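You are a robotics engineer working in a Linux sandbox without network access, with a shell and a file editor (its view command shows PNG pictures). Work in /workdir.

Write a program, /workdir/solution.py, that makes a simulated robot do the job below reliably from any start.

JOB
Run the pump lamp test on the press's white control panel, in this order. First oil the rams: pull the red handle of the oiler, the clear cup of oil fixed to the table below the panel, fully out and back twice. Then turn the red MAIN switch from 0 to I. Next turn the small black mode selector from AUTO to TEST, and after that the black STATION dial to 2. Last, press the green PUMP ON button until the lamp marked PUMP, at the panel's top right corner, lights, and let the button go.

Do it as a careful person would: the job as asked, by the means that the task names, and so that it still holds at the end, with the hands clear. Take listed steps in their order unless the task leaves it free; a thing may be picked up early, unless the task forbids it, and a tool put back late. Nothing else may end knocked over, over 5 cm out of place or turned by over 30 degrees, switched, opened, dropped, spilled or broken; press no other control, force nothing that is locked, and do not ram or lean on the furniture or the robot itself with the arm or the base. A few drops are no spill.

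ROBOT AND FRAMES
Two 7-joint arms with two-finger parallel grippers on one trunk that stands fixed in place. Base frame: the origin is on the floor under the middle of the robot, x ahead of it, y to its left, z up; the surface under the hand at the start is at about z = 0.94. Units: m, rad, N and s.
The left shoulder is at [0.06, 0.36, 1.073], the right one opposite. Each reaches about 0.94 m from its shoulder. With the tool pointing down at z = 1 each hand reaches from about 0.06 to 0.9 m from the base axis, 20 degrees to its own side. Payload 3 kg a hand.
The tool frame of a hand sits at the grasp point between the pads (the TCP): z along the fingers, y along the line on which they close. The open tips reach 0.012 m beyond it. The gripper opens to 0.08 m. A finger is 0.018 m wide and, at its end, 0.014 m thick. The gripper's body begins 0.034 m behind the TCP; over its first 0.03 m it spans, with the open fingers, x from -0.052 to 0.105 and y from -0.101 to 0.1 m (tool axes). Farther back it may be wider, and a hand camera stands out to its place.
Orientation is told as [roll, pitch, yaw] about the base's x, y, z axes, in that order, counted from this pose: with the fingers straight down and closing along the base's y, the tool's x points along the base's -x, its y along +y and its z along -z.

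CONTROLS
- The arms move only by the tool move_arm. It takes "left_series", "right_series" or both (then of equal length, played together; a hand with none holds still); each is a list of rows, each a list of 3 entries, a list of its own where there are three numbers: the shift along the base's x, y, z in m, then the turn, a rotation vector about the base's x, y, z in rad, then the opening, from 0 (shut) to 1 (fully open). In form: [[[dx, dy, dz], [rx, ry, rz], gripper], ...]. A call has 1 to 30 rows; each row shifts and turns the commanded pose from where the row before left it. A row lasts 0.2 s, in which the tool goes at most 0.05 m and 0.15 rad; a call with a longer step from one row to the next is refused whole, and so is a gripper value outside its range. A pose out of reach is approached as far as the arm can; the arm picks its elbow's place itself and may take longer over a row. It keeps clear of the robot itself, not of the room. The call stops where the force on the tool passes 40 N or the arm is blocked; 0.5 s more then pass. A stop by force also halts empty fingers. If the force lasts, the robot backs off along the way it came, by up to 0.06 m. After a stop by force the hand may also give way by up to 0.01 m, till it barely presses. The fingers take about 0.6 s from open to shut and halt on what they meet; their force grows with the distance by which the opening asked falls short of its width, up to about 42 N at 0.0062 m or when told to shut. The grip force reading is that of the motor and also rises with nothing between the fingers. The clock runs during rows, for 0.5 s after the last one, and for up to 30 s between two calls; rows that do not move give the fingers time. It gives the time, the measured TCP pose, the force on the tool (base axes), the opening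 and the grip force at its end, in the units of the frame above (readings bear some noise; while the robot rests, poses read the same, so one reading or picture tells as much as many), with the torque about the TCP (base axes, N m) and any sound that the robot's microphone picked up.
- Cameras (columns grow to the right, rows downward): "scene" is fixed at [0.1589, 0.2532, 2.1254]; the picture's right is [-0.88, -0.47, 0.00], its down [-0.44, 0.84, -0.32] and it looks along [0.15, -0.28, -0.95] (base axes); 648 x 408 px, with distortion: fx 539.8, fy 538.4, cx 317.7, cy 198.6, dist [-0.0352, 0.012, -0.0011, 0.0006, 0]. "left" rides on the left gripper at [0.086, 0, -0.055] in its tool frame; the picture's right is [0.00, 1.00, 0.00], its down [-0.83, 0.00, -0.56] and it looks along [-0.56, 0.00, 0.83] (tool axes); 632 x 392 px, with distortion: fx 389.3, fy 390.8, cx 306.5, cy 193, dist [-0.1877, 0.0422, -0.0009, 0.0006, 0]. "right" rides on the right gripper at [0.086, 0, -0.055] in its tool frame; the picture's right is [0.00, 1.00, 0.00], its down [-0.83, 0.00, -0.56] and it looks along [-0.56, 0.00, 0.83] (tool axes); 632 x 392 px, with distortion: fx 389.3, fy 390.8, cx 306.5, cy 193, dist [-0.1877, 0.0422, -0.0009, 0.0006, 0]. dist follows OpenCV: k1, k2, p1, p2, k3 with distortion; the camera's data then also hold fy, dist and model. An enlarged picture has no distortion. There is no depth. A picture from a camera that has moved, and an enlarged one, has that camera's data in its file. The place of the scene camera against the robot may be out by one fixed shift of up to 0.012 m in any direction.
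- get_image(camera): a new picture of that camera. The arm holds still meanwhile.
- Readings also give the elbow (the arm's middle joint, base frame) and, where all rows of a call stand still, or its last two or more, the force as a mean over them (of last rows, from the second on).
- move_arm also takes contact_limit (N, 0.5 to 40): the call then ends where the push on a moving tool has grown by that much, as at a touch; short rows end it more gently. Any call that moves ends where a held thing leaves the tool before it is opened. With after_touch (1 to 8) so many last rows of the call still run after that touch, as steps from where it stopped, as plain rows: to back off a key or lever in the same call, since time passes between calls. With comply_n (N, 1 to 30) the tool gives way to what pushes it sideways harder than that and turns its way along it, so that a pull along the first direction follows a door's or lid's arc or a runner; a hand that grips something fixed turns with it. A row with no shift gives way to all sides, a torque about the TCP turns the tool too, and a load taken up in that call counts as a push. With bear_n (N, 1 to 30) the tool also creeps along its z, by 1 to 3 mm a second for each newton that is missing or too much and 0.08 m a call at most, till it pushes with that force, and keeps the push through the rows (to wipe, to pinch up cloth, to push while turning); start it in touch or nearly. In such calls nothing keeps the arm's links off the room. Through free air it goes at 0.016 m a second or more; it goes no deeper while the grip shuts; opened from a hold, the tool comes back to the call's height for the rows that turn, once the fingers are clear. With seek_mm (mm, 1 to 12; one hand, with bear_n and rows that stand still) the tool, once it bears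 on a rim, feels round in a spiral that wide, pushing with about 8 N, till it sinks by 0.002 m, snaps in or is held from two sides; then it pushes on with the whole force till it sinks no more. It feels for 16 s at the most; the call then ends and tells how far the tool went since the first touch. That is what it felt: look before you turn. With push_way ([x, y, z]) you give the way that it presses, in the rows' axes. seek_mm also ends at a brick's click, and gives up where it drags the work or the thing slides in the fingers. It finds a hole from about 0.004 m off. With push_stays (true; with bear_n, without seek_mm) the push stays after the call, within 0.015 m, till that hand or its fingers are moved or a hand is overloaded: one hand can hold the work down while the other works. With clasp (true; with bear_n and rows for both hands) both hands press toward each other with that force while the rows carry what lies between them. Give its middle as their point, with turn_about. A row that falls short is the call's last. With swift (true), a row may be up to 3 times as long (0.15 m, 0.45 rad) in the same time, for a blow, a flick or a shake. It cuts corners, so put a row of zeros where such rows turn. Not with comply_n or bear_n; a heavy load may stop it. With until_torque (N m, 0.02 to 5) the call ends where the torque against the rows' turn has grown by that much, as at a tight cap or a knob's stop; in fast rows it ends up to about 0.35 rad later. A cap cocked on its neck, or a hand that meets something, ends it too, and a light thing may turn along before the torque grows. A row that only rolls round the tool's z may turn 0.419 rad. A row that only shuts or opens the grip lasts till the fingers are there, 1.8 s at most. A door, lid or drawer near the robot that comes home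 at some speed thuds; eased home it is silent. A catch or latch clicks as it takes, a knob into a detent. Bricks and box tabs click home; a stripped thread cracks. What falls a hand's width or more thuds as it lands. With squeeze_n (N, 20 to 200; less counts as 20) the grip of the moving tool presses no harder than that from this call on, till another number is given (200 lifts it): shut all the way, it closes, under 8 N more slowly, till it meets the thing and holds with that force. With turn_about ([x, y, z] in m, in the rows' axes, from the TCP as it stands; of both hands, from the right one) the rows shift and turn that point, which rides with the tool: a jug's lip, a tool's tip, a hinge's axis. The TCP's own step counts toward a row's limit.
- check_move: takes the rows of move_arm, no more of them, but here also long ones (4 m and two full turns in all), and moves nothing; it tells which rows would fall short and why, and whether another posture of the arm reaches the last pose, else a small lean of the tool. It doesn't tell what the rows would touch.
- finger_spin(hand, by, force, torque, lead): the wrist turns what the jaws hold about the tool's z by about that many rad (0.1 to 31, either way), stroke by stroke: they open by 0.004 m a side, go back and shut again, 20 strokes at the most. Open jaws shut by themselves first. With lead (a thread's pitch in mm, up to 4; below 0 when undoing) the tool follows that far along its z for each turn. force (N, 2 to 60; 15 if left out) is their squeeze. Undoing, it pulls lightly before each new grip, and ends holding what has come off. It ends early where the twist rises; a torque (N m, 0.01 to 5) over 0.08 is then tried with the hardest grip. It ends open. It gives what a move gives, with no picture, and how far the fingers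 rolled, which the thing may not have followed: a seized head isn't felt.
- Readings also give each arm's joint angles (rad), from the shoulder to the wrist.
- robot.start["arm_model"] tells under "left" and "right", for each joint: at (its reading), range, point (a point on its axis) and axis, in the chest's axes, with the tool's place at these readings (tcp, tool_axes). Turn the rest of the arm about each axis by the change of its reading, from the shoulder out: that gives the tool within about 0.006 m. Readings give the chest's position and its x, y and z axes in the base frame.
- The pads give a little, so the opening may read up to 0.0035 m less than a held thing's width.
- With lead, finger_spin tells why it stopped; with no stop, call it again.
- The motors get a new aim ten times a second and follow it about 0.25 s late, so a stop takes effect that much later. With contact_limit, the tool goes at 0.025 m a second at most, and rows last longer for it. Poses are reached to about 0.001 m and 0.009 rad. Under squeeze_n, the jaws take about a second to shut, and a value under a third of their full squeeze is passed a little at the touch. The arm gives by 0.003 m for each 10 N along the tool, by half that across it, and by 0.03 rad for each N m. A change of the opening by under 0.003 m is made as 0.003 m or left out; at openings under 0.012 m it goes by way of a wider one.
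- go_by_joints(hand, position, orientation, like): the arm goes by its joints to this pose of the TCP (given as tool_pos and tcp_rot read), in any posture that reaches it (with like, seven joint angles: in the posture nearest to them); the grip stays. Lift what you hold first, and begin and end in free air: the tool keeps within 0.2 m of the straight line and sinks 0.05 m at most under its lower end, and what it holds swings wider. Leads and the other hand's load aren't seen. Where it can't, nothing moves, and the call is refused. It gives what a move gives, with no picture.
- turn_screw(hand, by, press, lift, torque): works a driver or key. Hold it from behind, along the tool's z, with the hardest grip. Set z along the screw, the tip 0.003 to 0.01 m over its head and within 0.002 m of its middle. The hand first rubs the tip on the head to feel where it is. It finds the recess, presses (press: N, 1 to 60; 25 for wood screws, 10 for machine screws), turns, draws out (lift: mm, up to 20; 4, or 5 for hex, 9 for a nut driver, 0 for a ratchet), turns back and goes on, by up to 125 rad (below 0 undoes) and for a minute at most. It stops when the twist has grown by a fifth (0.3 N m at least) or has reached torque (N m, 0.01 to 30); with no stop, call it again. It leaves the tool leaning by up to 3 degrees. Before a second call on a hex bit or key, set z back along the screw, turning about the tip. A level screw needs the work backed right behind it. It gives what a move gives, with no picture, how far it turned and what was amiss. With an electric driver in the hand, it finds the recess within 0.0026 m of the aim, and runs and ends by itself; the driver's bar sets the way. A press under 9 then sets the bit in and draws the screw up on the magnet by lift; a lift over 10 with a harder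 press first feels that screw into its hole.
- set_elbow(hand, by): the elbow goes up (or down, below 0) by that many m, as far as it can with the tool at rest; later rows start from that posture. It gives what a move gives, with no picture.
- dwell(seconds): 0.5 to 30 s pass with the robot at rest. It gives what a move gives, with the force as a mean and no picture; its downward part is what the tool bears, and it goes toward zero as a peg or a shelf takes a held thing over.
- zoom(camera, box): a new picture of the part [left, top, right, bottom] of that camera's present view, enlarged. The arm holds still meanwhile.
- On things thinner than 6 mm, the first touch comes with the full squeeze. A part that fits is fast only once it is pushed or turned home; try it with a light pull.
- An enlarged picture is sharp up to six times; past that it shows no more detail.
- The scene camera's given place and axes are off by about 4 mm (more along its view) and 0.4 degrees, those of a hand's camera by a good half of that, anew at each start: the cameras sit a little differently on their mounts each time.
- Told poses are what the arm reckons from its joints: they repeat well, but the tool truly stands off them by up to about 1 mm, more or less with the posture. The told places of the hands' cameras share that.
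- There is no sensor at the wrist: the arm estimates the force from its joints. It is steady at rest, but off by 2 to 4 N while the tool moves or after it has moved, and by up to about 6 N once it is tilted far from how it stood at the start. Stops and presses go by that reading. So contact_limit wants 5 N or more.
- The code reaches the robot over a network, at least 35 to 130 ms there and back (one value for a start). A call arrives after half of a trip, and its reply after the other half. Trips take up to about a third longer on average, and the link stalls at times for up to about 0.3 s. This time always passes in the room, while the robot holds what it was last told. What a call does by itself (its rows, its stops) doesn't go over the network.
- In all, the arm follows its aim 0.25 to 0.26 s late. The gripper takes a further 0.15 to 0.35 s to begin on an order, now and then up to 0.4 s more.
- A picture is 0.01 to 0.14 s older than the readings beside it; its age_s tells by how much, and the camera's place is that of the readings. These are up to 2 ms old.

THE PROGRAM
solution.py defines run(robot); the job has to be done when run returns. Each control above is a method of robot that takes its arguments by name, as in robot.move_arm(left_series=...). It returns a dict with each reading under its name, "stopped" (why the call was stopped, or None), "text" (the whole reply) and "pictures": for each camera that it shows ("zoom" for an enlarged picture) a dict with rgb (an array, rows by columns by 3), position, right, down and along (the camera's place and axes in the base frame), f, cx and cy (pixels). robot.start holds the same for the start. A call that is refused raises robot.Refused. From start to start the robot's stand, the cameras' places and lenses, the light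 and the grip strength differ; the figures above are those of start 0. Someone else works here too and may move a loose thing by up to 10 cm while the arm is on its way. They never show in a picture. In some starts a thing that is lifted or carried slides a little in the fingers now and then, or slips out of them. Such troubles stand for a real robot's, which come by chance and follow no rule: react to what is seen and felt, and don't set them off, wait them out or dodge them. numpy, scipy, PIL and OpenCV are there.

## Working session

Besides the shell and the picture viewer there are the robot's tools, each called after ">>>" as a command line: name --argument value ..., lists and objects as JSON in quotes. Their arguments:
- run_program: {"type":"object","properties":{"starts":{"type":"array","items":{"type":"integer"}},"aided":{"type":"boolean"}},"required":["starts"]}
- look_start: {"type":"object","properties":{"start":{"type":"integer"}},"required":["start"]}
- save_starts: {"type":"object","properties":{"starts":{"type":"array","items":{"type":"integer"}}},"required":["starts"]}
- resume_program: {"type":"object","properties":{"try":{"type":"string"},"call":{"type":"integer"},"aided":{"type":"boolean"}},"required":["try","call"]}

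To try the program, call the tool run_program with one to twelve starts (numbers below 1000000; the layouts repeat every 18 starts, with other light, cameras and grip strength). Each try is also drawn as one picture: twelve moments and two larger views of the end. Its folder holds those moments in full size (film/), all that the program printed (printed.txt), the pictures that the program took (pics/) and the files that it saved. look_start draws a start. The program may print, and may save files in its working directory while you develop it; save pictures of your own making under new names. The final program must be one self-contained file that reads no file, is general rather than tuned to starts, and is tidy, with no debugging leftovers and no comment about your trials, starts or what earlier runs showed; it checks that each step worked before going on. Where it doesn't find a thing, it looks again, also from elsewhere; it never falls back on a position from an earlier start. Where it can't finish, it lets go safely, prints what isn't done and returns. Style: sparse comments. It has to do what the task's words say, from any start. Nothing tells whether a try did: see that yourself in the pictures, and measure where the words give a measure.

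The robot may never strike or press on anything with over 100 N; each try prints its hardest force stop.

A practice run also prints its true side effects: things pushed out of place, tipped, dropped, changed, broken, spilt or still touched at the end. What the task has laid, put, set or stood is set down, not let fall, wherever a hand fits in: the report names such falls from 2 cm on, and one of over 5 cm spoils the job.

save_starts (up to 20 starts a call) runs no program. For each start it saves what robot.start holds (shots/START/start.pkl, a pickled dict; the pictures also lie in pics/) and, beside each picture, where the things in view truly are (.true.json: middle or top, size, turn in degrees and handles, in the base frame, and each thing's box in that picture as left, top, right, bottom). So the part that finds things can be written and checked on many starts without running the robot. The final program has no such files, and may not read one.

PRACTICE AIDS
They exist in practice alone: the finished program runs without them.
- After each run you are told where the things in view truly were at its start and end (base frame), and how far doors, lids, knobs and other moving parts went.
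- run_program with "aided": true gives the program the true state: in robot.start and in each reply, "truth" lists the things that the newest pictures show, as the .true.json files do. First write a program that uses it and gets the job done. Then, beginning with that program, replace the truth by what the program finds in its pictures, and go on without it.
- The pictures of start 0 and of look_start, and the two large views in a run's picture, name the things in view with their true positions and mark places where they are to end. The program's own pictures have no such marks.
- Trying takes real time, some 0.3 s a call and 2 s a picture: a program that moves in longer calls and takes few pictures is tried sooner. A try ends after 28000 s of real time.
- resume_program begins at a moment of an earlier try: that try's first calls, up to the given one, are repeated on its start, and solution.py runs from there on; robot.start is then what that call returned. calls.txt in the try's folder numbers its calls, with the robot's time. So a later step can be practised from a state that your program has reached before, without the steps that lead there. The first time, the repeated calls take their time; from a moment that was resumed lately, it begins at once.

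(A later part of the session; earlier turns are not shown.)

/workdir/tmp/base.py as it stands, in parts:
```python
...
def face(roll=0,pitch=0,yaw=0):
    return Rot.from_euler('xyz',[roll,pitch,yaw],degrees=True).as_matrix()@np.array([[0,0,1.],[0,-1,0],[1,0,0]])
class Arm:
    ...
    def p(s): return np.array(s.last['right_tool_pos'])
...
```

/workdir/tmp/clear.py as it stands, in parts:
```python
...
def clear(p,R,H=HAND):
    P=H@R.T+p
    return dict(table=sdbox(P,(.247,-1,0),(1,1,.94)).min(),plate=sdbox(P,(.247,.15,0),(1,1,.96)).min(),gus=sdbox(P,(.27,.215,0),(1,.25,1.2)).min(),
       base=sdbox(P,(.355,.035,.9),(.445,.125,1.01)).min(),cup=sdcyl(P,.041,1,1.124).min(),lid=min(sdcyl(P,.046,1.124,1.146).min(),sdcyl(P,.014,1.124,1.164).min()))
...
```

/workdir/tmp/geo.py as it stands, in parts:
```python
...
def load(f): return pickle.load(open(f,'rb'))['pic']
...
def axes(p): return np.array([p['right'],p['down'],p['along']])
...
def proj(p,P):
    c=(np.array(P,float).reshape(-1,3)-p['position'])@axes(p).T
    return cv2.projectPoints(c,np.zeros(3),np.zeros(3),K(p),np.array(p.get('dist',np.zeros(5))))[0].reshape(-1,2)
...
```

View /workdir/tmp/t.png

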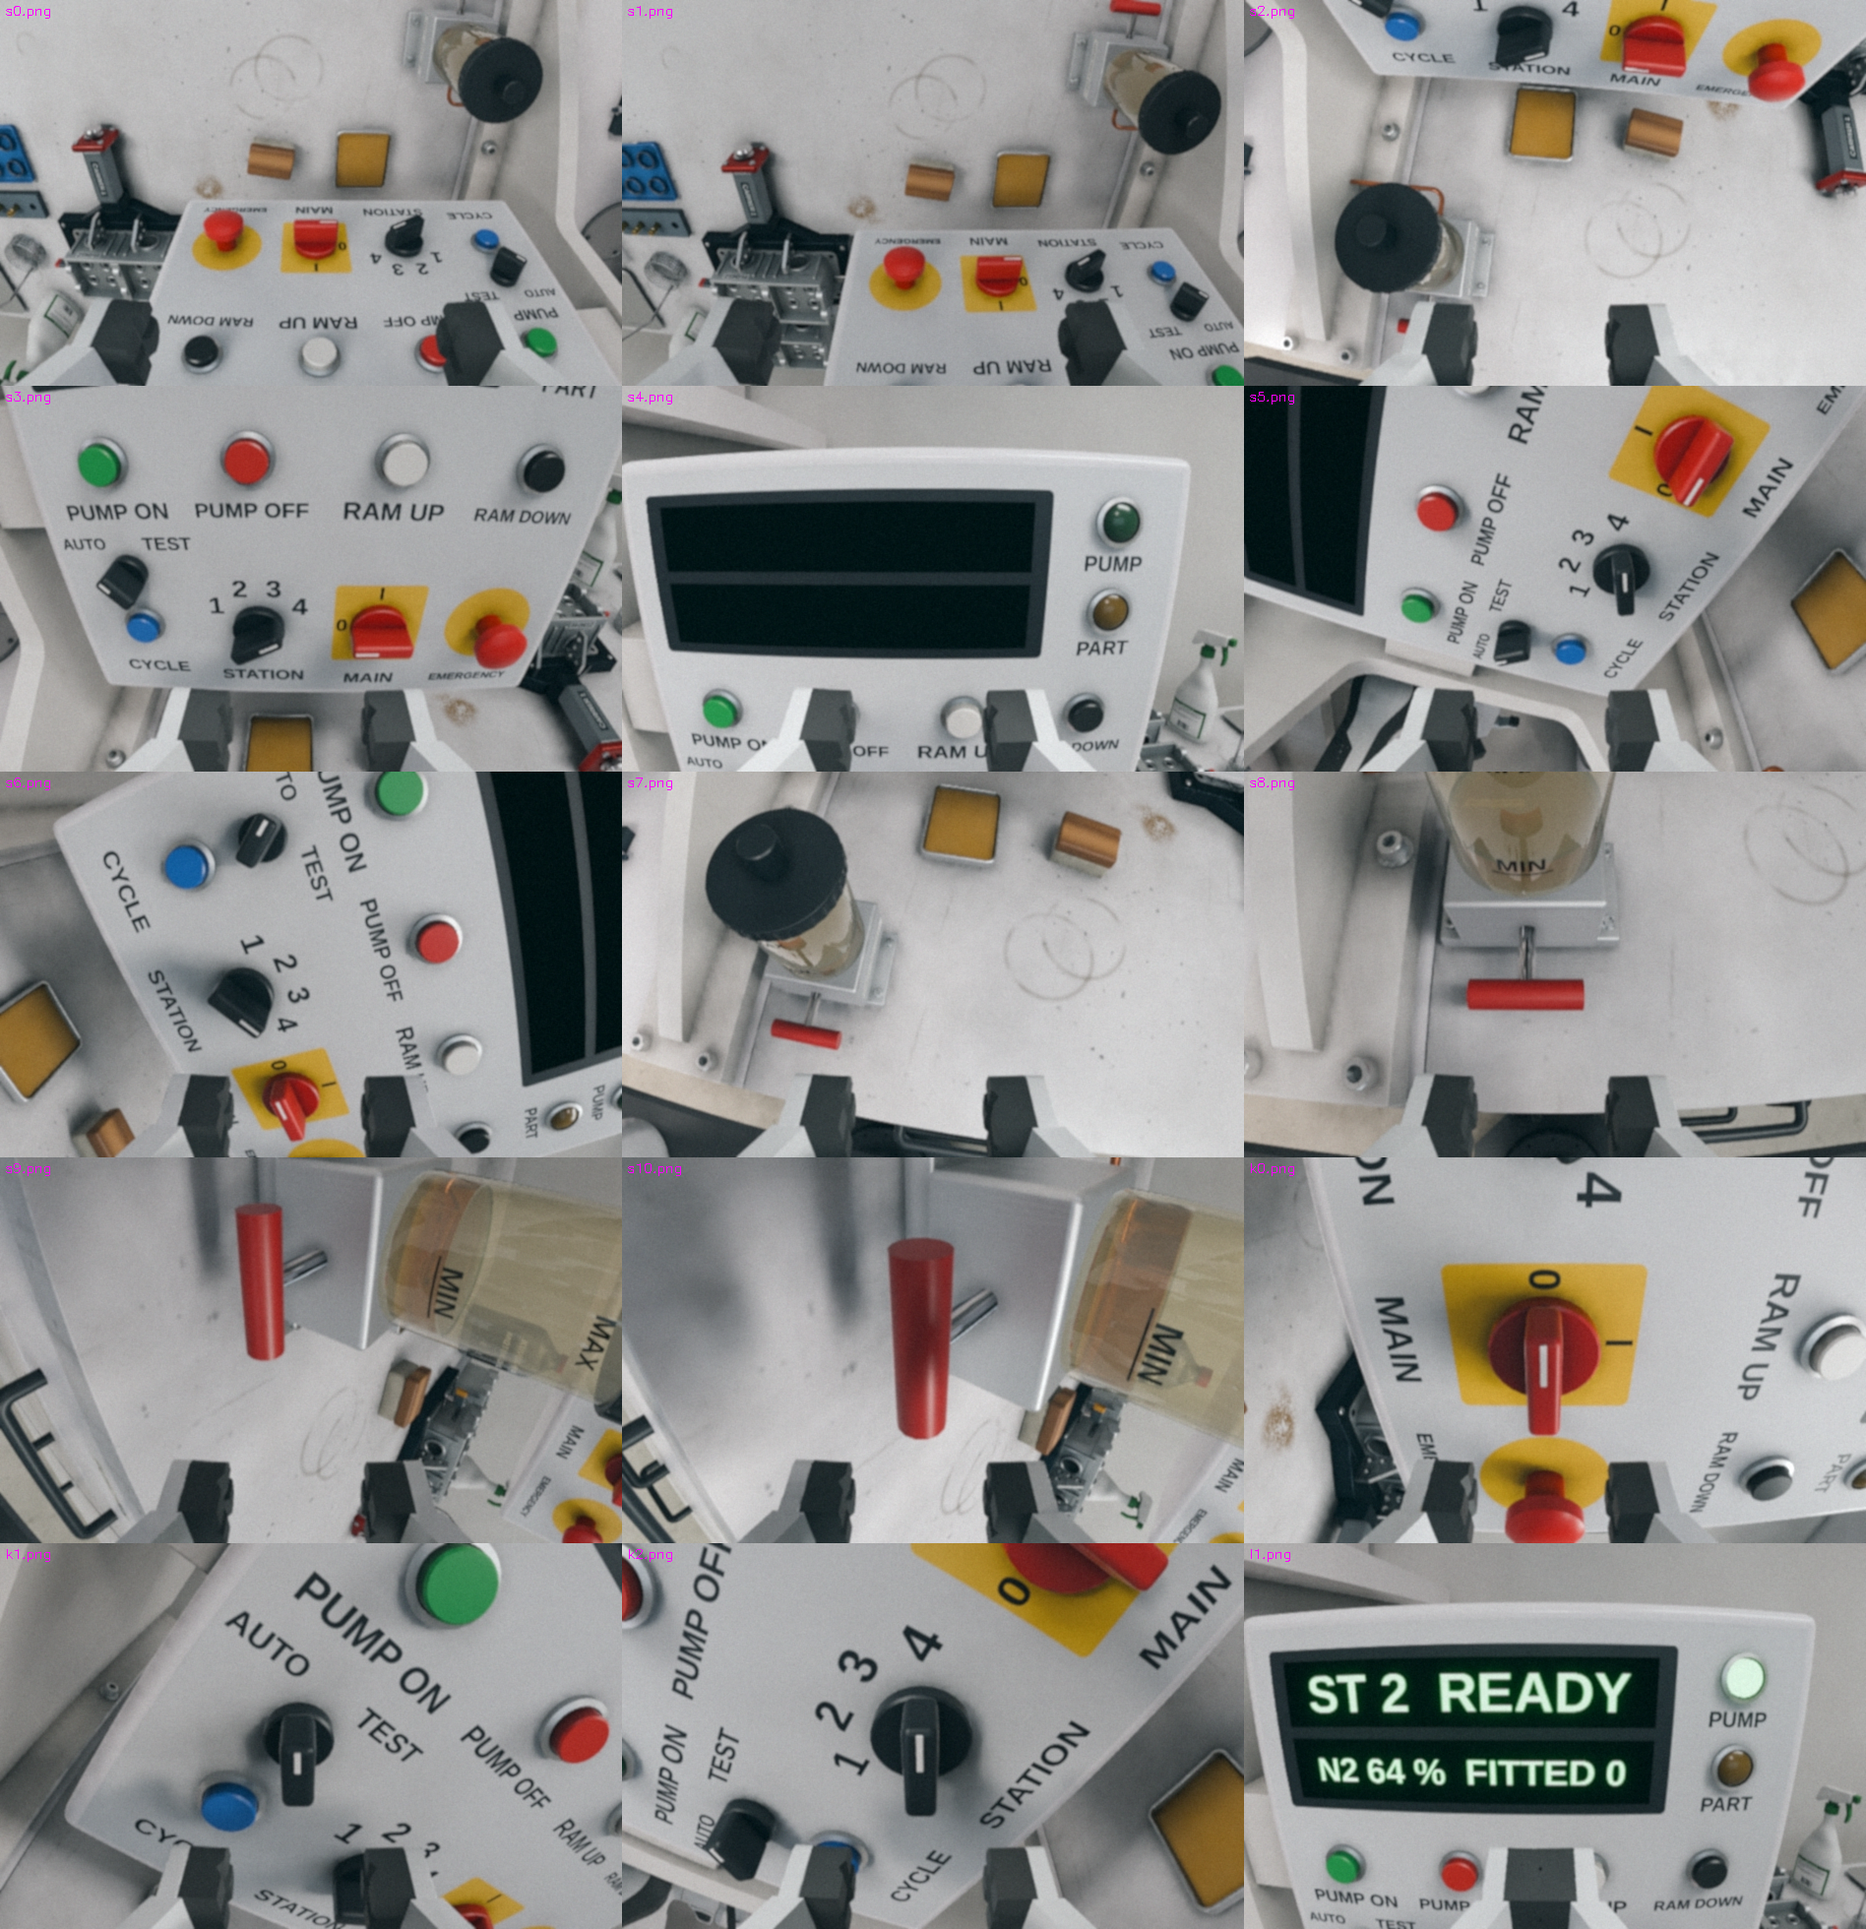

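```bash
cd /workdir; cat > tmp/see.py <<'E'
"""Pump lamp test: oil the rams, set MAIN, mode and STATION, start the pump."""
from dataclasses import dataclass
from itertools import combinations, product

import cv2
import numpy as np
from scipy.optimize import least_squares
from scipy.spatial.transform import Rotation

UP = np.array([0.0, 0.0, 1.0])
FINGERS_DOWN = np.diag([-1.0, 1.0, -1.0])
FINGERS_AHEAD = np.array([[0.0, 0.0, 1.0], [0.0, -1.0, 0.0], [1.0, 0.0, 0.0]])
TIP = 0.012
BAR_WIDTH = 0.012
DISC_HEIGHT = 0.010


class Failure(Exception):
    pass


def rolled(roll=0.0, pitch=0.0, yaw=0.0):
    """Tool axes, in degrees from fingers ahead and camera on top; pitch tips them down."""
    return Rotation.from_euler("xyz", [roll, pitch, yaw], degrees=True).as_matrix() @ FINGERS_AHEAD


def unit(v):
    return v / np.linalg.norm(v, axis=-1, keepdims=True)


def disc(radius):
    return cv2.getStructuringElement(cv2.MORPH_ELLIPSE, (2 * radius + 1, 2 * radius + 1))


# ---------------------------------------------------------------- pictures

class View:
    """A picture of the hand camera, with its geometry."""

    def __init__(self, picture, tcp, tool):
        self.rgb = np.asarray(picture["rgb"])
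        self.matrix = np.array([[picture["f"], 0, picture["cx"]],
                                [0, picture.get("fy", picture["f"]), picture["cy"]], [0, 0, 1.0]])
        self.dist = np.array(picture.get("dist", np.zeros(5)), float)
        self.told_position = np.array(picture["position"], float)
        self.told_axes = np.array([picture[k] for k in ("right", "down", "along")], float)
        self.correct(np.zeros(6))
        self.finger_row = self.project(tcp + tool @ [0.015, 0.0, TIP])[1]

    def correct(self, mount):
        """Apply the camera's mounting error: a shift and a turn in its own axes."""
        self.position = self.told_position + mount[:3] @ self.told_axes
        self.axes = Rotation.from_rotvec(mount[3:]).as_matrix() @ self.told_axes

    def flat(self, points):
        local = (points - self.position) @ self.axes.T
        return local[..., :2] / np.maximum(local[..., 2:], 1e-3)

    def project(self, points):
        x, y = np.moveaxis(self.flat(points), -1, 0)
        k1, k2, p1, p2, k3 = self.dist
        r2 = np.minimum(x * x + y * y, 1.6)
        radial = 1 + r2 * (k1 + r2 * (k2 + r2 * k3))
        xd = x * radial + 2 * p1 * x * y + p2 * (r2 + 2 * x * x)
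        yd = y * radial + 2 * p2 * x * y + p1 * (r2 + 2 * y * y)
        return np.stack([xd, yd], -1) * self.matrix.diagonal()[:2] + self.matrix[:2, 2]

    def undistort(self, pixels):
        pixels = np.array(pixels, float).reshape(-1, 1, 2)
        return cv2.undistortPointsIter(pixels, self.matrix, self.dist, None, None, (3, 30, 1e-9))[:, 0]

    def rays(self, flat):
        return unit(np.c_[flat, np.ones(len(flat))] @ self.axes)

    def sample(self, points):
        """Colours at a grid of points, and where they are in sight."""
        pixels = self.project(points).astype(np.float32)
        x, y = pixels[..., 0], pixels[..., 1]
        seen = (x > 1) & (x < self.rgb.shape[1] - 2) & (y > 1) & (y < self.finger_row)
        colours = cv2.remap(self.rgb, x, y, cv2.INTER_LINEAR, borderMode=cv2.BORDER_REPLICATE)
        return colours, seen


def triangulate(a, flat_a, b, flat_b):
    """Nearest points to pairs of rays, and the gaps between the rays."""
    ra, rb, base = a.rays(flat_a), b.rays(flat_b), b.position - a.position
    cos = np.sum(ra * rb, 1)
    sin2 = np.maximum(1 - cos ** 2, 1e-9)
    pa = a.position + ra * ((ra @ base - cos * (rb @ base)) / sin2)[:, None]
    pb = b.position + rb * ((cos * (ra @ base) - rb @ base) / sin2)[:, None]
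    return (pa + pb) / 2, np.linalg.norm(pa - pb, axis=1)


def balanced(rgb, seen=None):
    """Colours as fractions of the white paint that fills most of the picture."""
    pixels = rgb.reshape(-1, 3) if seen is None else rgb[seen]
    level = pixels.min(1)
    return rgb / np.maximum(np.median(pixels[level >= np.median(level)], 0), 1)


def colour_mask(image, colour):
    r, g, b = np.moveaxis(image, -1, 0)
    if colour == "red":
        return (r > 1.75 * g) & (r > 1.5 * b) & (r > g + 0.12)
    if colour == "yellow":
        return (g > 1.5 * b) & (r > 0.95 * g) & (r < 1.75 * g) & (g > 0.35)
    if colour == "green":
        return (g > 1.6 * r) & (g > 1.25 * b) & (g > 0.35)
    return image.max(-1) < 0.42


def outlines(mask, thin=0):
    """Outlines of the mask's blobs, without holes and without strokes under 2 * thin pixels."""
    mask = mask.astype(np.uint8)
    if thin:
        found = cv2.findContours(mask, cv2.RETR_CCOMP, cv2.CHAIN_APPROX_NONE)
        for contour, link in zip(found[0], found[1][0] if found[0] else []):
            if link[3] >= 0 and cv2.minAreaRect(contour)[1][0] * cv2.minAreaRect(contour)[1][1] < 12 * thin ** 2:
                cv2.drawContours(mask, [contour], -1, 1, -1)
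        mask = cv2.morphologyEx(mask, cv2.MORPH_OPEN, disc(thin))
    return [c[:, 0] for c in cv2.findContours(mask, cv2.RETR_EXTERNAL, cv2.CHAIN_APPROX_NONE)[0]]


def middle(outline):
    m = cv2.moments(outline.astype(np.float32))
    return np.array([m["m10"], m["m01"]]) / m["m00"]


AROUND = np.linspace(0, 2 * np.pi, 36, endpoint=False)
CIRCLE = np.stack([np.cos(AROUND), np.sin(AROUND)], 1)


def fit_shape(model, guess, silhouettes, slack):
    """Fit the points model(x) to silhouettes [(view, flat outline)] by their extents all round.

    Returns x and the misfit in pixels. slack is how far x may stray from the guess.
    """
    extents = [(outline @ CIRCLE.T).max(0) for _, outline in silhouettes]

    def errors(step):
        points = model(guess + step * slack)
        return np.concatenate([((view.flat(points) @ CIRCLE.T).max(0) - extent) * view.matrix[0, 0]
                               for (view, _), extent in zip(silhouettes, extents)] + [step])

    fit = least_squares(errors, np.zeros(len(guess)), loss="soft_l1", max_nfev=40)
    return guess + fit.x * slack, np.abs(fit.fun[:-len(guess)]).mean()


def features(rgb, seen):
    grey = cv2.normalize(cv2.cvtColor(rgb, cv2.COLOR_RGB2GRAY), None, 0, 255, cv2.NORM_MINMAX)
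    points, marks = cv2.SIFT_create(1500, contrastThreshold=0.025, enable_precise_upscale=True) \
        .detectAndCompute(grey, seen.astype(np.uint8))
    return np.array([p.pt for p in points]).reshape(-1, 2), marks


def matches(marks_a, marks_b):
    if marks_a is None or marks_b is None:
        return np.zeros((2, 0), int)
    found = cv2.BFMatcher(crossCheck=True).match(marks_a, marks_b)
    return np.array([(m.queryIdx, m.trainIdx) for m in found if m.distance < 260], int).reshape(-1, 2).T


# ---------------------------------------------------------------- the panel

class Panel:
    """The panel's upright face. Spots on it are (rightward, upward); heights are toward the robot."""

    def __init__(self, heading, distance):
        self.heading, self.distance = heading, distance
        self.inward = np.array([np.cos(heading), np.sin(heading), 0.0])
        self.across = np.array([np.cross(self.inward, UP), UP])

    def point(self, spot, height=0.0):
        return np.asarray(spot) @ self.across + (self.distance - np.asarray(height))[..., None] * self.inward

    def hit(self, view, flat):
        rays = view.rays(flat)
        reach = (self.distance - view.position @ self.inward) / (rays @ self.inward)
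        return (view.position + rays * reach[:, None]) @ self.across.T

    def tool(self, roll=0.0, pitch=0.0, yaw=0.0):
        return rolled(roll, pitch, yaw + np.degrees(self.heading))


class Patch:
    """Part of a view, redrawn square-on to the panel."""

    def __init__(self, view, panel, centre, half, pixel, height=0.0):
        self.pixel, self.corner = pixel, np.asarray(centre) + [-half, half]
        steps = np.arange(round(2 * half / pixel) + 1)
        self.rgb, self.seen = view.sample(panel.point(self.spots(np.stack(np.meshgrid(steps, steps), -1)), height))
        self.image = balanced(self.rgb, self.seen) if self.seen.any() else np.ones(self.rgb.shape)

    def spots(self, pixels):
        return self.corner + pixels * [self.pixel, -self.pixel]

    def blobs(self, mask, thin=0.0):
        """Outlines, as spots, of the blobs that are wholly in sight."""
        inside = cv2.erode(self.seen.astype(np.uint8), disc(2), borderValue=0)
        return [self.spots(o) for o in outlines(mask & self.seen, round(thin / self.pixel))
                if inside[o[:, 1], o[:, 0]].all() and cv2.contourArea(o) > 8]


def area(outline):
    return cv2.contourArea(outline.astype(np.float32) * 1000) / 1e6


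def centre(outline):
    return middle(outline * 1000) / 1000


def find_panel(a, b):
    """The upright plane that holds most of the detail in two views, and the middle of that detail."""
    found = []
    for view in (a, b):
        rows = np.indices(view.rgb.shape[:2])[0]
        found.append(features(view.rgb, rows >= 0))
    i, j = matches(found[0][1], found[1][1])
    if len(i) < 20:
        return None
    points, gaps = triangulate(a, a.undistort(found[0][0][i]), b, b.undistort(found[1][0][j]))
    depth = (points - a.position) @ a.axes[2]
    points = points[(gaps < 0.002) & (depth > 0.14) & (depth < 0.9)]
    best, most = None, 0
    for heading in np.radians(np.arange(-35, 36, 1.0)):
        distances = points @ [np.cos(heading), np.sin(heading), 0]
        for near in np.abs(distances[:, None] - distances) < 0.004:
            if near.sum() > max(most, 14) and np.subtract(*np.percentile(points[near, 2], [90, 10])) > 0.03:
                best, most = points[near], near.sum()
    if best is None:
        return None
    slope, offset = np.polyfit(best[:, 1], best[:, 0], 1)
    panel = Panel(-np.arctan(slope), offset / np.hypot(1, slope))
    return panel, np.median(best, 0) @ panel.across.T


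def calibrate(views, panel, spot):
    """Find the camera mount and the plane under which the panel's print agrees in all views."""
    found = []
    for view in views:
        patch = Patch(view, panel, spot, 0.22, 0.0008)
        pixels, marks = features(patch.rgb, cv2.erode(patch.seen.astype(np.uint8), disc(8)))
        spots = patch.spots(pixels)
        found.append((spots, view.flat(panel.point(spots)), marks))
    pairs = []
    for a, b in combinations(range(len(views)), 2):
        i, j = matches(found[a][2], found[b][2])
        near = np.linalg.norm(found[a][0][i] - found[b][0][j], axis=1) < 0.025
        pairs.append((views[a], found[a][1][i[near]], views[b], found[b][1][j[near]]))
    scale = np.array([0.0025] * 3 + [0.004] * 3 + [0.05, 0.02])

    def apply(x):
        for view in views:
            view.correct(x[:6] * scale[:6])
        return Panel(panel.heading + x[6] * scale[6], panel.distance + x[7] * scale[7])

    def errors(x):
        plane = apply(x)
        gaps = [(plane.hit(a, fa) - plane.hit(b, fb)).ravel() for a, fa, b, fb in pairs]
        return np.concatenate(gaps + [0.0005 * x]) * 1000

    x = np.zeros(8)
    for tolerance in (4.0, 1.5, 0.6):
        fit = least_squares(errors, x, loss="cauchy", f_scale=tolerance)
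        x = fit.x
    agreeing = np.sum(np.linalg.norm(fit.fun[:-8].reshape(-1, 2), axis=1) < 1.0)
    return apply(x), x[:6] * scale[:6], agreeing


def find_main(view, panel, spot):
    """MAIN is the red knob on a square yellow plate; the emergency stop's plate is round."""
    patch = Patch(view, panel, spot, 0.3, 0.001)
    red = patch.blobs(colour_mask(patch.image, "red"), 0.003)
    yellow = cv2.morphologyEx(colour_mask(patch.image, "yellow").astype(np.uint8), cv2.MORPH_CLOSE, disc(4))
    for outline in patch.blobs(yellow > 0):
        low, high = outline.min(0), outline.max(0)
        size, mid = high - low, (low + high) / 2
        corners = [np.linalg.norm(outline - [u, high[1]], axis=1).min() for u in (low[0], high[0])]
        if (0.05 < size[0] < 0.1 and max(corners) < 0.11 * size[0]
                and any(np.linalg.norm(centre(o) - mid) < 0.6 * size[0] for o in red)):
            return np.array([mid[0], high[1] - 0.55 * size[0]])
    return None
E
cat > tmp/off.py <<'E'
import pickle,sys,time,glob
from see import *
np.set_printoptions(precision=4,suppress=True,linewidth=200)
def V(f):
    d=pickle.load(open(f,'rb')); return View(d['pic'],d['p'],d['R'])
def TR(f):
    return {t['name']:t for t in pickle.load(open(f,'rb'))['truth']}
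E
cd tmp; cat > t1.py <<'E'
from off import *
for run in sorted(glob.glob('../runs/008_*')):
    v={k:V(f'{run}/{k}.pkl') for k in 's0 s1 s2 s3 s4 s5 s6'.split()}
    T=TR(run+'/s3.pkl')
    t=time.time()
    panel,spot=find_panel(v['s0'],v['s1'])
    m=find_main(v['s0'],panel,spot); m1=find_main(v['s1'],panel,spot)
    print(run,np.degrees(panel.heading),panel.distance,spot,panel.point(m),m1,time.time()-t)
    for ks in ['s0 s1 s3 s5 s6','s3 s5 s6','s0 s1 s2 s3 s4 s5 s6']:
        for x in v.values(): x.correct(np.zeros(6))
        t=time.time()
        p2,mount,n=calibrate([v[k] for k in ks.split()],panel,m+[-0.06,0.07])
        print('   ',ks,'%.2f %.4f'%(np.degrees(p2.heading),p2.distance),mount,n,'%.1f'%(time.time()-t))
E
python3 t1.py
```

```text
../runs/008_start12 -0.10734828058583357 0.5526640561456877 [0.1394 1.2827] [ 0.5524 -0.1165  1.2103] None 0.8802502155303955
    s0 s1 s3 s5 s6 -0.04 0.5501 [ 0.0001  0.0003 -0.0038  0.0026 -0.0014  0.0022] 549 1.1
    s3 s5 s6 -0.01 0.5493 [ 0.0007  0.0006 -0.0038  0.0028  0.0011 -0.001 ] 367 0.8
    s0 s1 s2 s3 s4 s5 s6 -0.02 0.5506 [-0.0002 -0.0001 -0.0036  0.0033 -0.0025  0.0002] 658 1.9Traceback (most recent call last):
  File "/workdir/tmp/t1.py", line 8, in <module>
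    print(run,np.degrees(panel.heading),panel.distance,spot,panel.point(m),m1,time.time()-t)
                                                            ~~~~~~~~~~~^^^
  File "/workdir/tmp/see.py", line 174, in point
    return np.asarray(spot) @ self.across + (self.distance - np.asarray(height))[..., None] * self.inward
           ~~~~~~~~~~~~~~~~~^~~~~~~~~~~~~
ValueError: matmul: Input operand 0 does not have enough dimensions (has 0, gufunc core with signature (n?,k),(k,m?)->(n?,m?) requires 1)
```

```bash
cd /workdir/tmp; cat > t2.py <<'E'
from off import *
rows=[]
for run in sorted(glob.glob('../runs/008_*')):
    v={k:V(f'{run}/{k}.pkl') for k in 's0 s1 s3 s5 s6'.split()}
    panel,spot=find_panel(v['s0'],v['s1']); print(np.degrees(panel.heading),panel.distance,spot)
    row=[]
    for k in v:
        p=Patch(v[k],panel,spot,0.19,0.001)
        im=np.clip(p.image*200,0,255).astype(np.uint8)
        for c,col in [('red',(255,0,255)),('yellow',(0,0,255)),('green',(0,255,255)),('dark',(255,128,0))]:
            for o in outlines(colour_mask(p.image,c)&p.seen,0 if c=='yellow' else 3): cv2.polylines(im,[o],True,col,1)
        im[~p.seen]//=2
        row.append(im[...,::-1])
    rows.append(np.hstack(row))
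cv2.imwrite('t.png',np.vstack(rows))
E
python3 t2.py
```

```text
-0.10734828058583357 0.5526640561456877 [0.1394 1.2827]
-0.035788320521457494 0.5468944707760274 [0.1605 1.3074]
-0.15286265102357666 0.5491486421363381 [0.0935 1.1572]
-0.581201420515 0.5513078366298904 [0.1504 1.3065]
```

View /workdir/tmp/t.png

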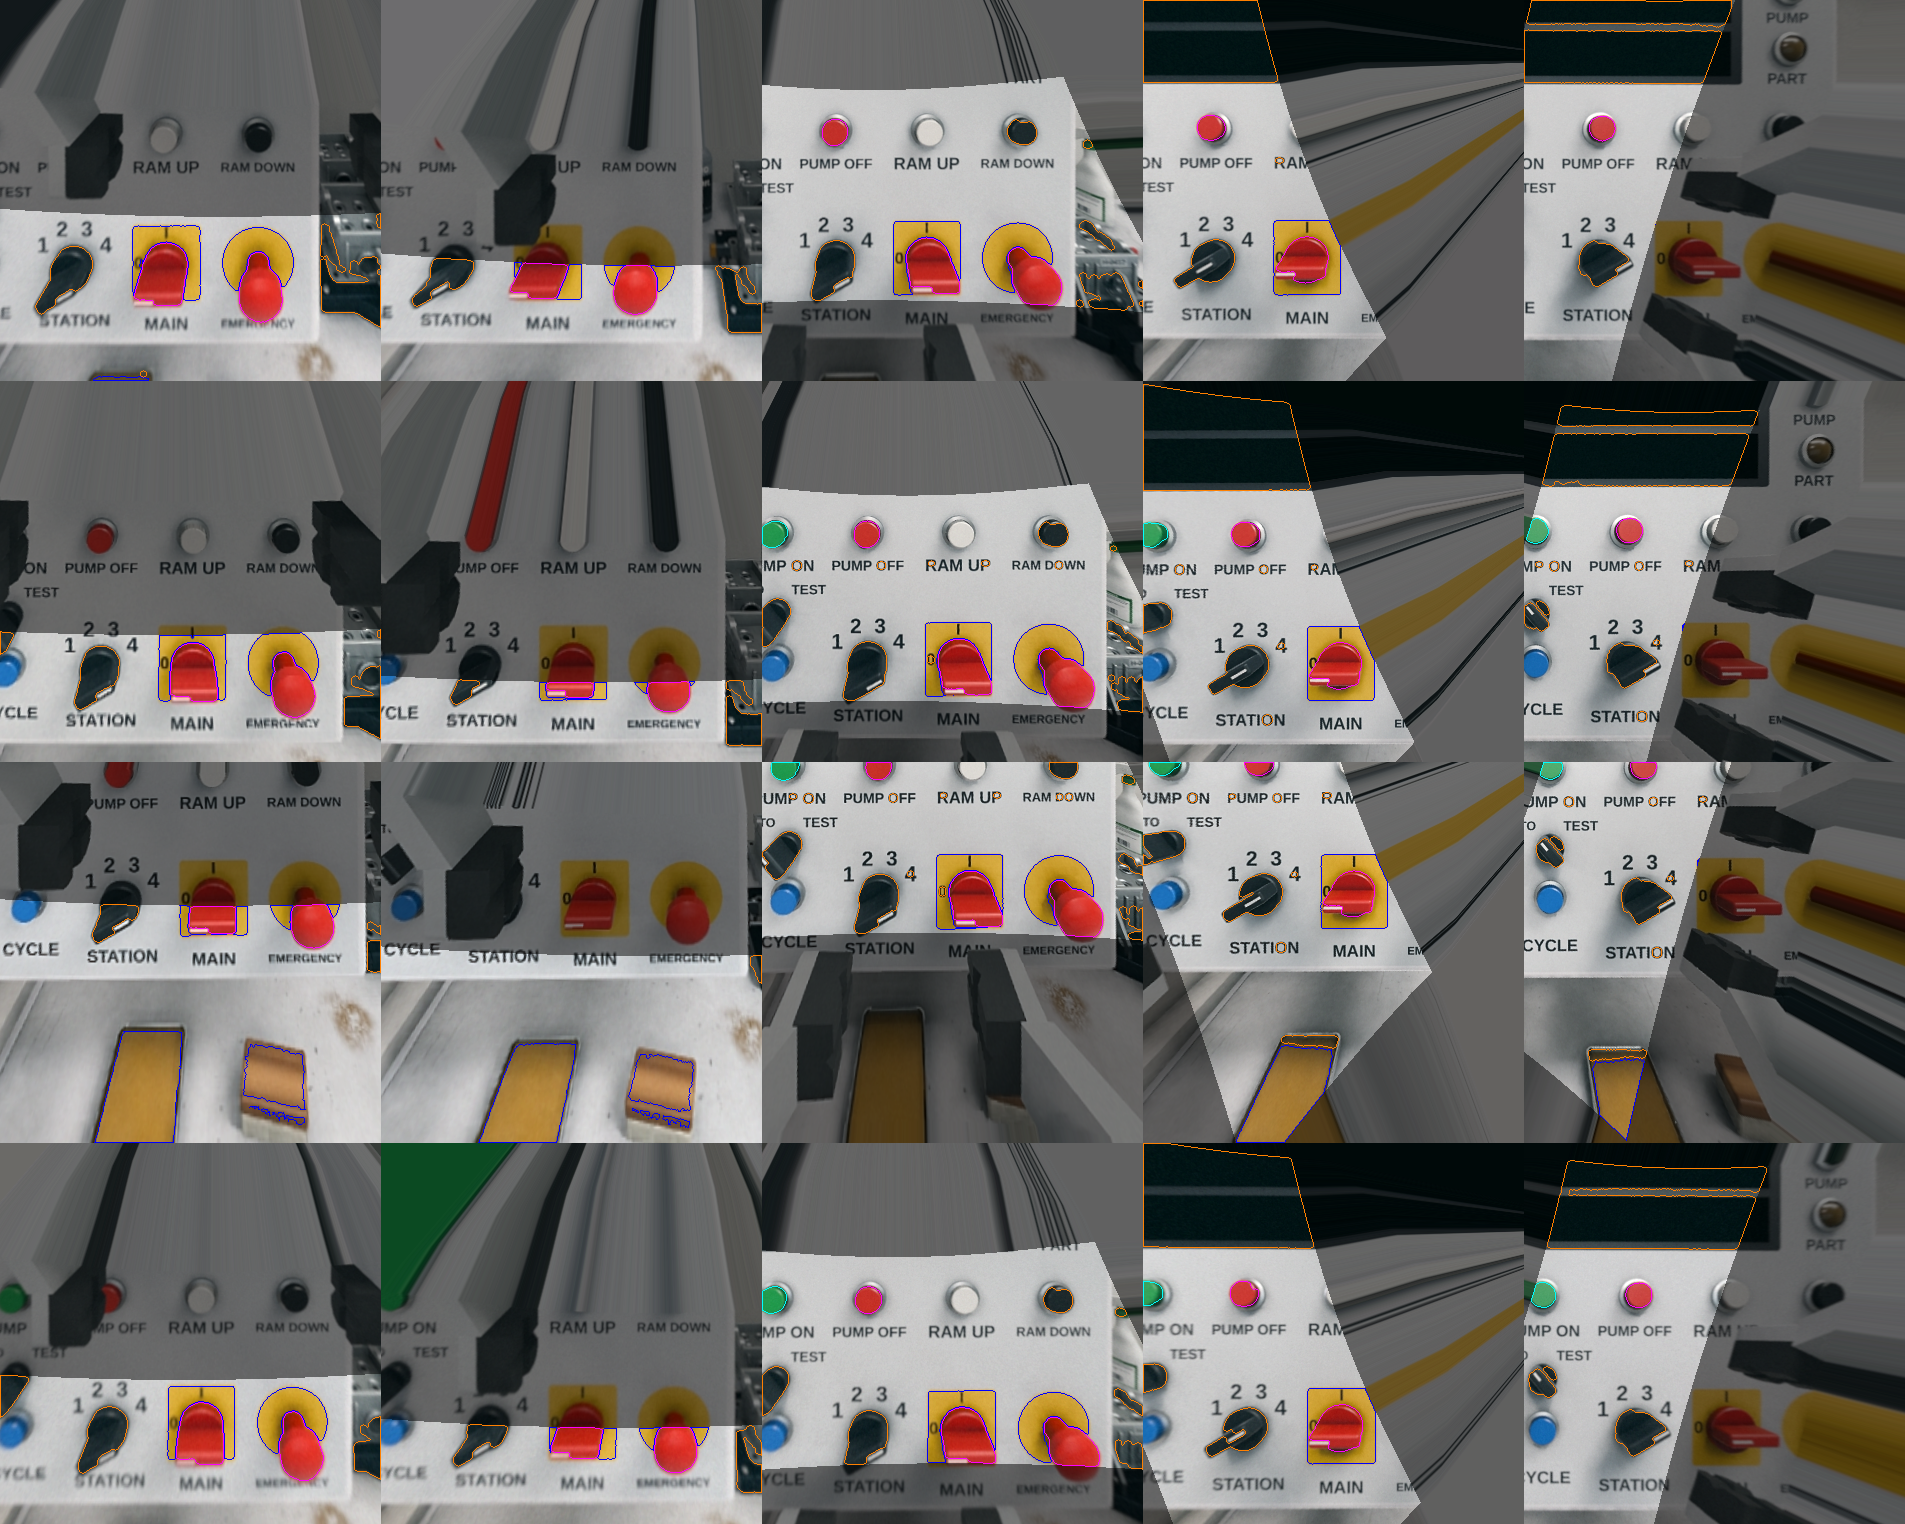

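```bash
cd /workdir/tmp; python3 - <<'E'
s=open('see.py').read()
s=s.replace('''    def __init__(self, picture, tcp, tool):
''','''    def __init__(self, picture, tcp, tool, opening):
''')
s=s.replace('''        self.finger_row = self.project(tcp + tool @ [0.015, 0.0, TIP])[1]
''','''        self.clear = np.zeros(self.rgb.shape[:2], np.uint8)
        self.clear[2:-2, 2:-2] = 1
        for side in (-1, 1):
            finger = [(x, side * (opening / 2 + y), z) for x in (-0.015, 0.015)
                      for y, z in ((-0.006, TIP), (0.018, TIP), (-0.006, -0.015), (0.034, -0.015))]
            pixels = self.project(tcp + np.array(finger) @ tool.T).astype(np.int32)
            cv2.fillConvexPoly(self.clear, cv2.convexHull(pixels), 0)
''')
s=s.replace('''        seen = (x > 1) & (x < self.rgb.shape[1] - 2) & (y > 1) & (y < self.finger_row)
''','''        seen = cv2.remap(self.clear, x, y, cv2.INTER_NEAREST) > 0
''')
s=s.replace("return (r > 1.75 * g) & (r > 1.5 * b) & (r > g + 0.12)","return (r > 1.5 * np.maximum(g, b)) & (r - g > np.maximum(1.7 * (g - b), 0.08))")
s=s.replace('''    found = []
    for view in (a, b):
        rows = np.indices(view.rgb.shape[:2])[0]
        found.append(features(view.rgb, rows >= 0))
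''','''    found = [features(view.rgb, view.clear) for view in (a, b)]
''')
a=s.index('def outlines');b=s.index('def middle')
s=s[:a]+'''def outlines(mask, thin=0):
    """Outlines of the mask's blobs, with holes filled and strokes under 2 * thin pixels removed."""
    mask = ndimage.binary_fill_holes(mask).astype(np.uint8)
    mask = cv2.morphologyEx(mask, cv2.MORPH_OPEN, disc(thin))
    return [c[:, 0] for c in cv2.findContours(mask, cv2.RETR_EXTERNAL, cv2.CHAIN_APPROX_NONE)[0]]


'''+s[b:]
s=s.replace("from scipy.optimize","from scipy import ndimage\nfrom scipy.optimize")
s+='''

def dial(angle):
    """The direction on the panel at this many degrees clockwise from straight up."""
    return np.stack([np.sin(np.radians(angle)), np.cos(np.radians(angle))], -1)


def bearing(offset):
    return np.degrees(np.arctan2(offset[0], offset[1]))


@dataclass
class Knob:
    colour: str
    spot: np.ndarray
    angle: float
    radius: float
    reach: float
    height: float


def knob_silhouette(view, panel, spot, colour):
    patch = Patch(view, panel, spot, 0.08, 0.0004)
    for outline in patch.blobs(colour_mask(patch.image, colour), 0.002):
        if 3e-4 < area(outline) < 5e-3 and cv2.pointPolygonTest(outline.astype(np.float32), tuple(spot), False) > 0:
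            return view, view.flat(panel.point(outline))
    return None


def stripe_contrast(views, panel, knob, angle):
    """How clearly a white line shows on the knob's face in that direction."""
    along = knob.spot + np.linspace(0.35, 0.75, 8)[:, None, None] * knob.reach * dial(angle)
    points = panel.point(along + np.linspace(-0.005, 0.005, 21)[:, None] * dial(angle + 90), knob.height)
    found = []
    for view in views:
        colours, seen = view.sample(points)
        if seen.all():
            profile = np.median(colours.min(-1), 0) / np.percentile(view.rgb.min(-1), 75)
            found.append(max(profile[k] - max(profile[k - 6], profile[k + 6]) for k in range(6, 15)))
    return np.median(found) if found else 0.0


def fit_knob(views, panel, spot, colour, known=None):
    """Fit a disc with a bar across it. None unless it fits and bears a pointer."""
    silhouettes = [s for s in (knob_silhouette(view, panel, spot, colour) for view in views) if s]
    if len(silhouettes) < (1 if known else 2):
        return None
    corners = np.array(list(product((-1, 1), (-1, 1))))

    def model(x):
        rim = x[:2] + x[3] * CIRCLE
        bar = x[:2] + corners @ [x[4] * dial(x[2]), 0.4 * BAR_WIDTH * dial(x[2] + 90)]
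        return np.vstack([panel.point(rim), panel.point(rim, DISC_HEIGHT),
                          panel.point(bar, DISC_HEIGHT), panel.point(bar, x[5])])

    size = [known.radius, known.reach, known.height] if known else [0.017, 0.017, 0.03]
    slack = np.array([0.001, 0.001, 60, 0.0003, 0.0003, 0.0005] if known else [0.01, 0.01, 60, 0.005, 0.005, 0.01])
    x, misfit = min((fit_shape(model, np.r_[spot, angle, size], silhouettes, slack) for angle in (-60, 0, 60)),
                    key=lambda fit: fit[1])
    knob = Knob(colour, x[:2], *x[2:])
    contrast, angle = max((stripe_contrast([s[0] for s in silhouettes], panel, knob, a), a) for a in (x[2], x[2] + 180))
    knob.angle = (angle + 180) % 360 - 180
    knob.q = (len(silhouettes), round(misfit, 2), round(contrast, 2))
    return knob


def shared_blobs(views, panel, spot, colour, half, height=0.0):
    """Blobs that have this colour in every view that shows them, and show in two at least."""
    patches = [Patch(view, panel, spot, half, 0.001, height) for view in views]
    agreed = np.all([colour_mask(p.image, colour) | ~p.seen for p in patches], 0)
    agreed &= np.sum([p.seen for p in patches], 0) >= 2
    agreed = cv2.morphologyEx(agreed.astype(np.uint8), cv2.MORPH_CLOSE, disc(2))
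    return [patches[0].spots(o) for o in outlines(agreed, 7)]
'''
open('see.py','w').write(s)
s=open('off.py').read()
s=s.replace("d['R'])","d['R'],d.get('w',0.08 if f[-6:-4] in('s0','s1') else 0.0 if f[-6:-4] in ('b0','l1') else 0.036))")
open('off.py','w').write(s)
E
cat > t1.py <<'E'
from off import *
for run in sorted(glob.glob('../runs/008_*')):
    v={k:V(f'{run}/{k}.pkl') for k in 's0 s1 s2 s3 s4 s5 s6 k0 k1 k2 e0 e1 e2'.split()}
    T=TR(run+'/s3.pkl')
    panel,spot=find_panel(v['s0'],v['s1'])
    m=find_main(v['s0'],panel,spot); m1=find_main(v['s1'],panel,spot); m3=find_main(v['s3'],panel,spot)
    print(run,np.degrees(panel.heading),panel.distance,spot,m,m1,m3)
    panel,mount,n=calibrate([v[k] for k in 's0 s1 s3 s5 s6'.split()],panel,m3+[-0.06,0.07])
    print('   ','%.2f %.4f'%(np.degrees(panel.heading),panel.distance),mount,n)
    for x in v.values(): x.correct(mount)
    vs=[v[k] for k in 's3 s5 s6'.split()]
    for col in 'red','dark':
      for o in shared_blobs(vs,panel,m3+[-0.06,0.05],col,0.25):
        t=time.time()
        k=fit_knob(vs,panel,centre(o),col) if area(o)<3e-3 else None
        print('     ',col,panel.point(centre(o)),'%.0f'%(area(o)*1e6),k and (panel.point(k.spot),np.array([k.angle,k.radius,k.reach,k.height]),k.q),'%.1f'%(time.time()-t))
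        if k and k.q[2]>0.2:
            i=0 if col=='red' else 1 if k.radius<0.016 else 2
            k=fit_knob(vs+[v['k%d'%i]],panel,k.spot,col)
            print('           +close',panel.point(k.spot),np.array([k.angle,k.radius,k.reach,k.height]),k.q)
            for n in 'ke':
                k2=fit_knob([v[n+str(i)]],panel,k.spot,col,k)
                print('           ',n,k2 and (panel.point(k2.spot),round(k2.angle,1),k2.q))
E
python3 t1.py | sed 's/np.float64//g;s/array//g'
```

```text
../runs/008_start12 -0.17783552552055867 0.5529864361559146 [0.1851 1.2306] [0.1146 1.2107] None [0.1131 1.2153]
    0.07 0.5500 [ 0.0004  0.0006 -0.0041  0.0018 -0.0003  0.0027] 757
      red [ 0.5501 -0.117   1.2127] 1367 (([ 0.5501, -0.1162,  1.2154]), ([-88.4891,   0.0205,   0.021 ,   0.0293]), (3, (0.75), (0.77))) 0.3
           +close [ 0.5501 -0.1161  1.2151] [-89.5031   0.0209   0.0209   0.0294] (4, (0.86), (0.76))
            k (([ 0.5501, -0.1165,  1.2149]), (-90.6), (1, (0.73), (0.73)))
            e (([ 0.5501, -0.116 ,  1.2146]), (0.0), (1, (0.51), (0.79)))
      red [ 0.55   -0.0241  1.3454] 285 (([ 0.55  , -0.0242,  1.3443]), ([-55.8973,   0.0117,   0.0121,   0.0089]), (3, (1.24), (0.01))) 0.3
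      dark [ 0.55   -0.0251  1.2127] 1068 (([ 0.55  , -0.0238,  1.2142]), ([56.8685,  0.0193,  0.0198,  0.0261]), (2, (0.83), (0.46))) 0.2
           +close [ 0.55   -0.024   1.2141] [60.1336  0.0197  0.0193  0.0279] (3, (1.22), (0.86))
            k (([ 0.55  , -0.0239,  1.2136]), (62.1), (1, (1.27), (0.96)))
            e (([ 0.55  , -0.0248,  1.2144]), (-21.6), (1, (0.81), (0.92)))
      dark [0.5499 0.0681 1.2622] 479 (([0.5499, 0.0674, 1.2626]), ([-31.3834,   0.0127,   0.0125,   0.0258]), (3, (1.66), (0.29))) 0.3
           +close [0.5499 0.0671 1.2628] [-43.7238   0.0134   0.0122   0.0283] (4, (2.08), (0.81))
            k (([0.5499, 0.0669, 1.2613]), (127.3), (1, (1.33), (0.01)))
            e (([0.5499, 0.067 , 1.2639]), (40.0), (1, (0.54), (0.96)))
      dark [ 0.55   -0.0112  1.4171] 7086 None 0.0
      dark [ 0.55   -0.0079  1.464 ] 2856 None 0.2
../runs/008_start13 -0.7283454082642787 0.5493571875767584 [0.1679 1.3074] [0.1554 1.2156] [0.1559 1.215 ] [0.1599 1.2201]
    -0.01 0.5495 [-0.0008  0.0009  0.0004  0.0019  0.0043  0.0004] 890
      red [ 0.5494 -0.1666  1.2134] 1385 (([ 0.5494, -0.1657,  1.2155]), ([-88.1287,   0.0206,   0.0211,   0.0292]), (3, (0.66), (0.85))) 0.3
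           +close [ 0.5494 -0.1657  1.2154] [-89.3028   0.0209   0.0211   0.0294] (4, (0.8), (0.81))
            k (([ 0.5494, -0.1662,  1.2153]), (-90.5), (1, (0.85), (0.77)))
            e (([ 0.5494, -0.1655,  1.2149]), (-0.5), (1, (0.55), (0.8)))
      red [ 0.5495 -0.0739  1.3458] 319 (([ 0.5495, -0.074 ,  1.345 ]), ([115.3237,   0.0118,   0.0122,   0.01  ]), (3, (1.11), (0.0))) 0.3
      dark [ 0.5495 -0.0731  1.2129] 1177 (([ 0.5495, -0.0733,  1.2148]), ([57.1386,  0.0193,  0.0194,  0.0275]), (2, (0.76), (0.53))) 0.3
           +close [ 0.5495 -0.0735  1.2147] [59.8243  0.0197  0.0192  0.0284] (3, (0.94), (0.91))
            k (([ 0.5495, -0.0736,  1.2145]), (61.5), (1, (0.74), (0.9)))
            e (([ 0.5495, -0.0741,  1.2148]), (-21.1), (1, (0.94), (0.92)))
      dark [0.5495 0.0188 1.2631] 482 (([0.5495, 0.0182, 1.2632]), ([-41.9583,   0.0129,   0.0129,   0.0274]), (3, (1.56), (0.8))) 0.3
           +close [0.5495 0.0179 1.2634] [-45.4238   0.0134   0.0126   0.029 ] (4, (2.04), (0.91))
            k (([0.5495, 0.017 , 1.2606]), (123.1), (1, (1.51), (0.01)))
            e (([0.5495, 0.0176, 1.2642]), (40.1), (1, (0.49), (0.96)))
      dark [ 0.5495 -0.0626  1.4173] 6845 None 0.0
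      dark [ 0.5495 -0.0512  1.4606] 1541 None 0.2
../runs/008_start5 -3.058481195842545 0.5537998359919312 [0.0868 1.1529] [0.0888 1.2135] [0.0888 1.2125] NoneTraceback (most recent call last):
  File "/workdir/tmp/t1.py", line 8, in <module>
    panel,mount,n=calibrate([v[k] for k in 's0 s1 s3 s5 s6'.split()],panel,m3+[-0.06,0.07])
                                                                           ~~^~~~~~~~~~~~~
TypeError: unsupported operand type(s) for +: 'NoneType' and 'list'
```

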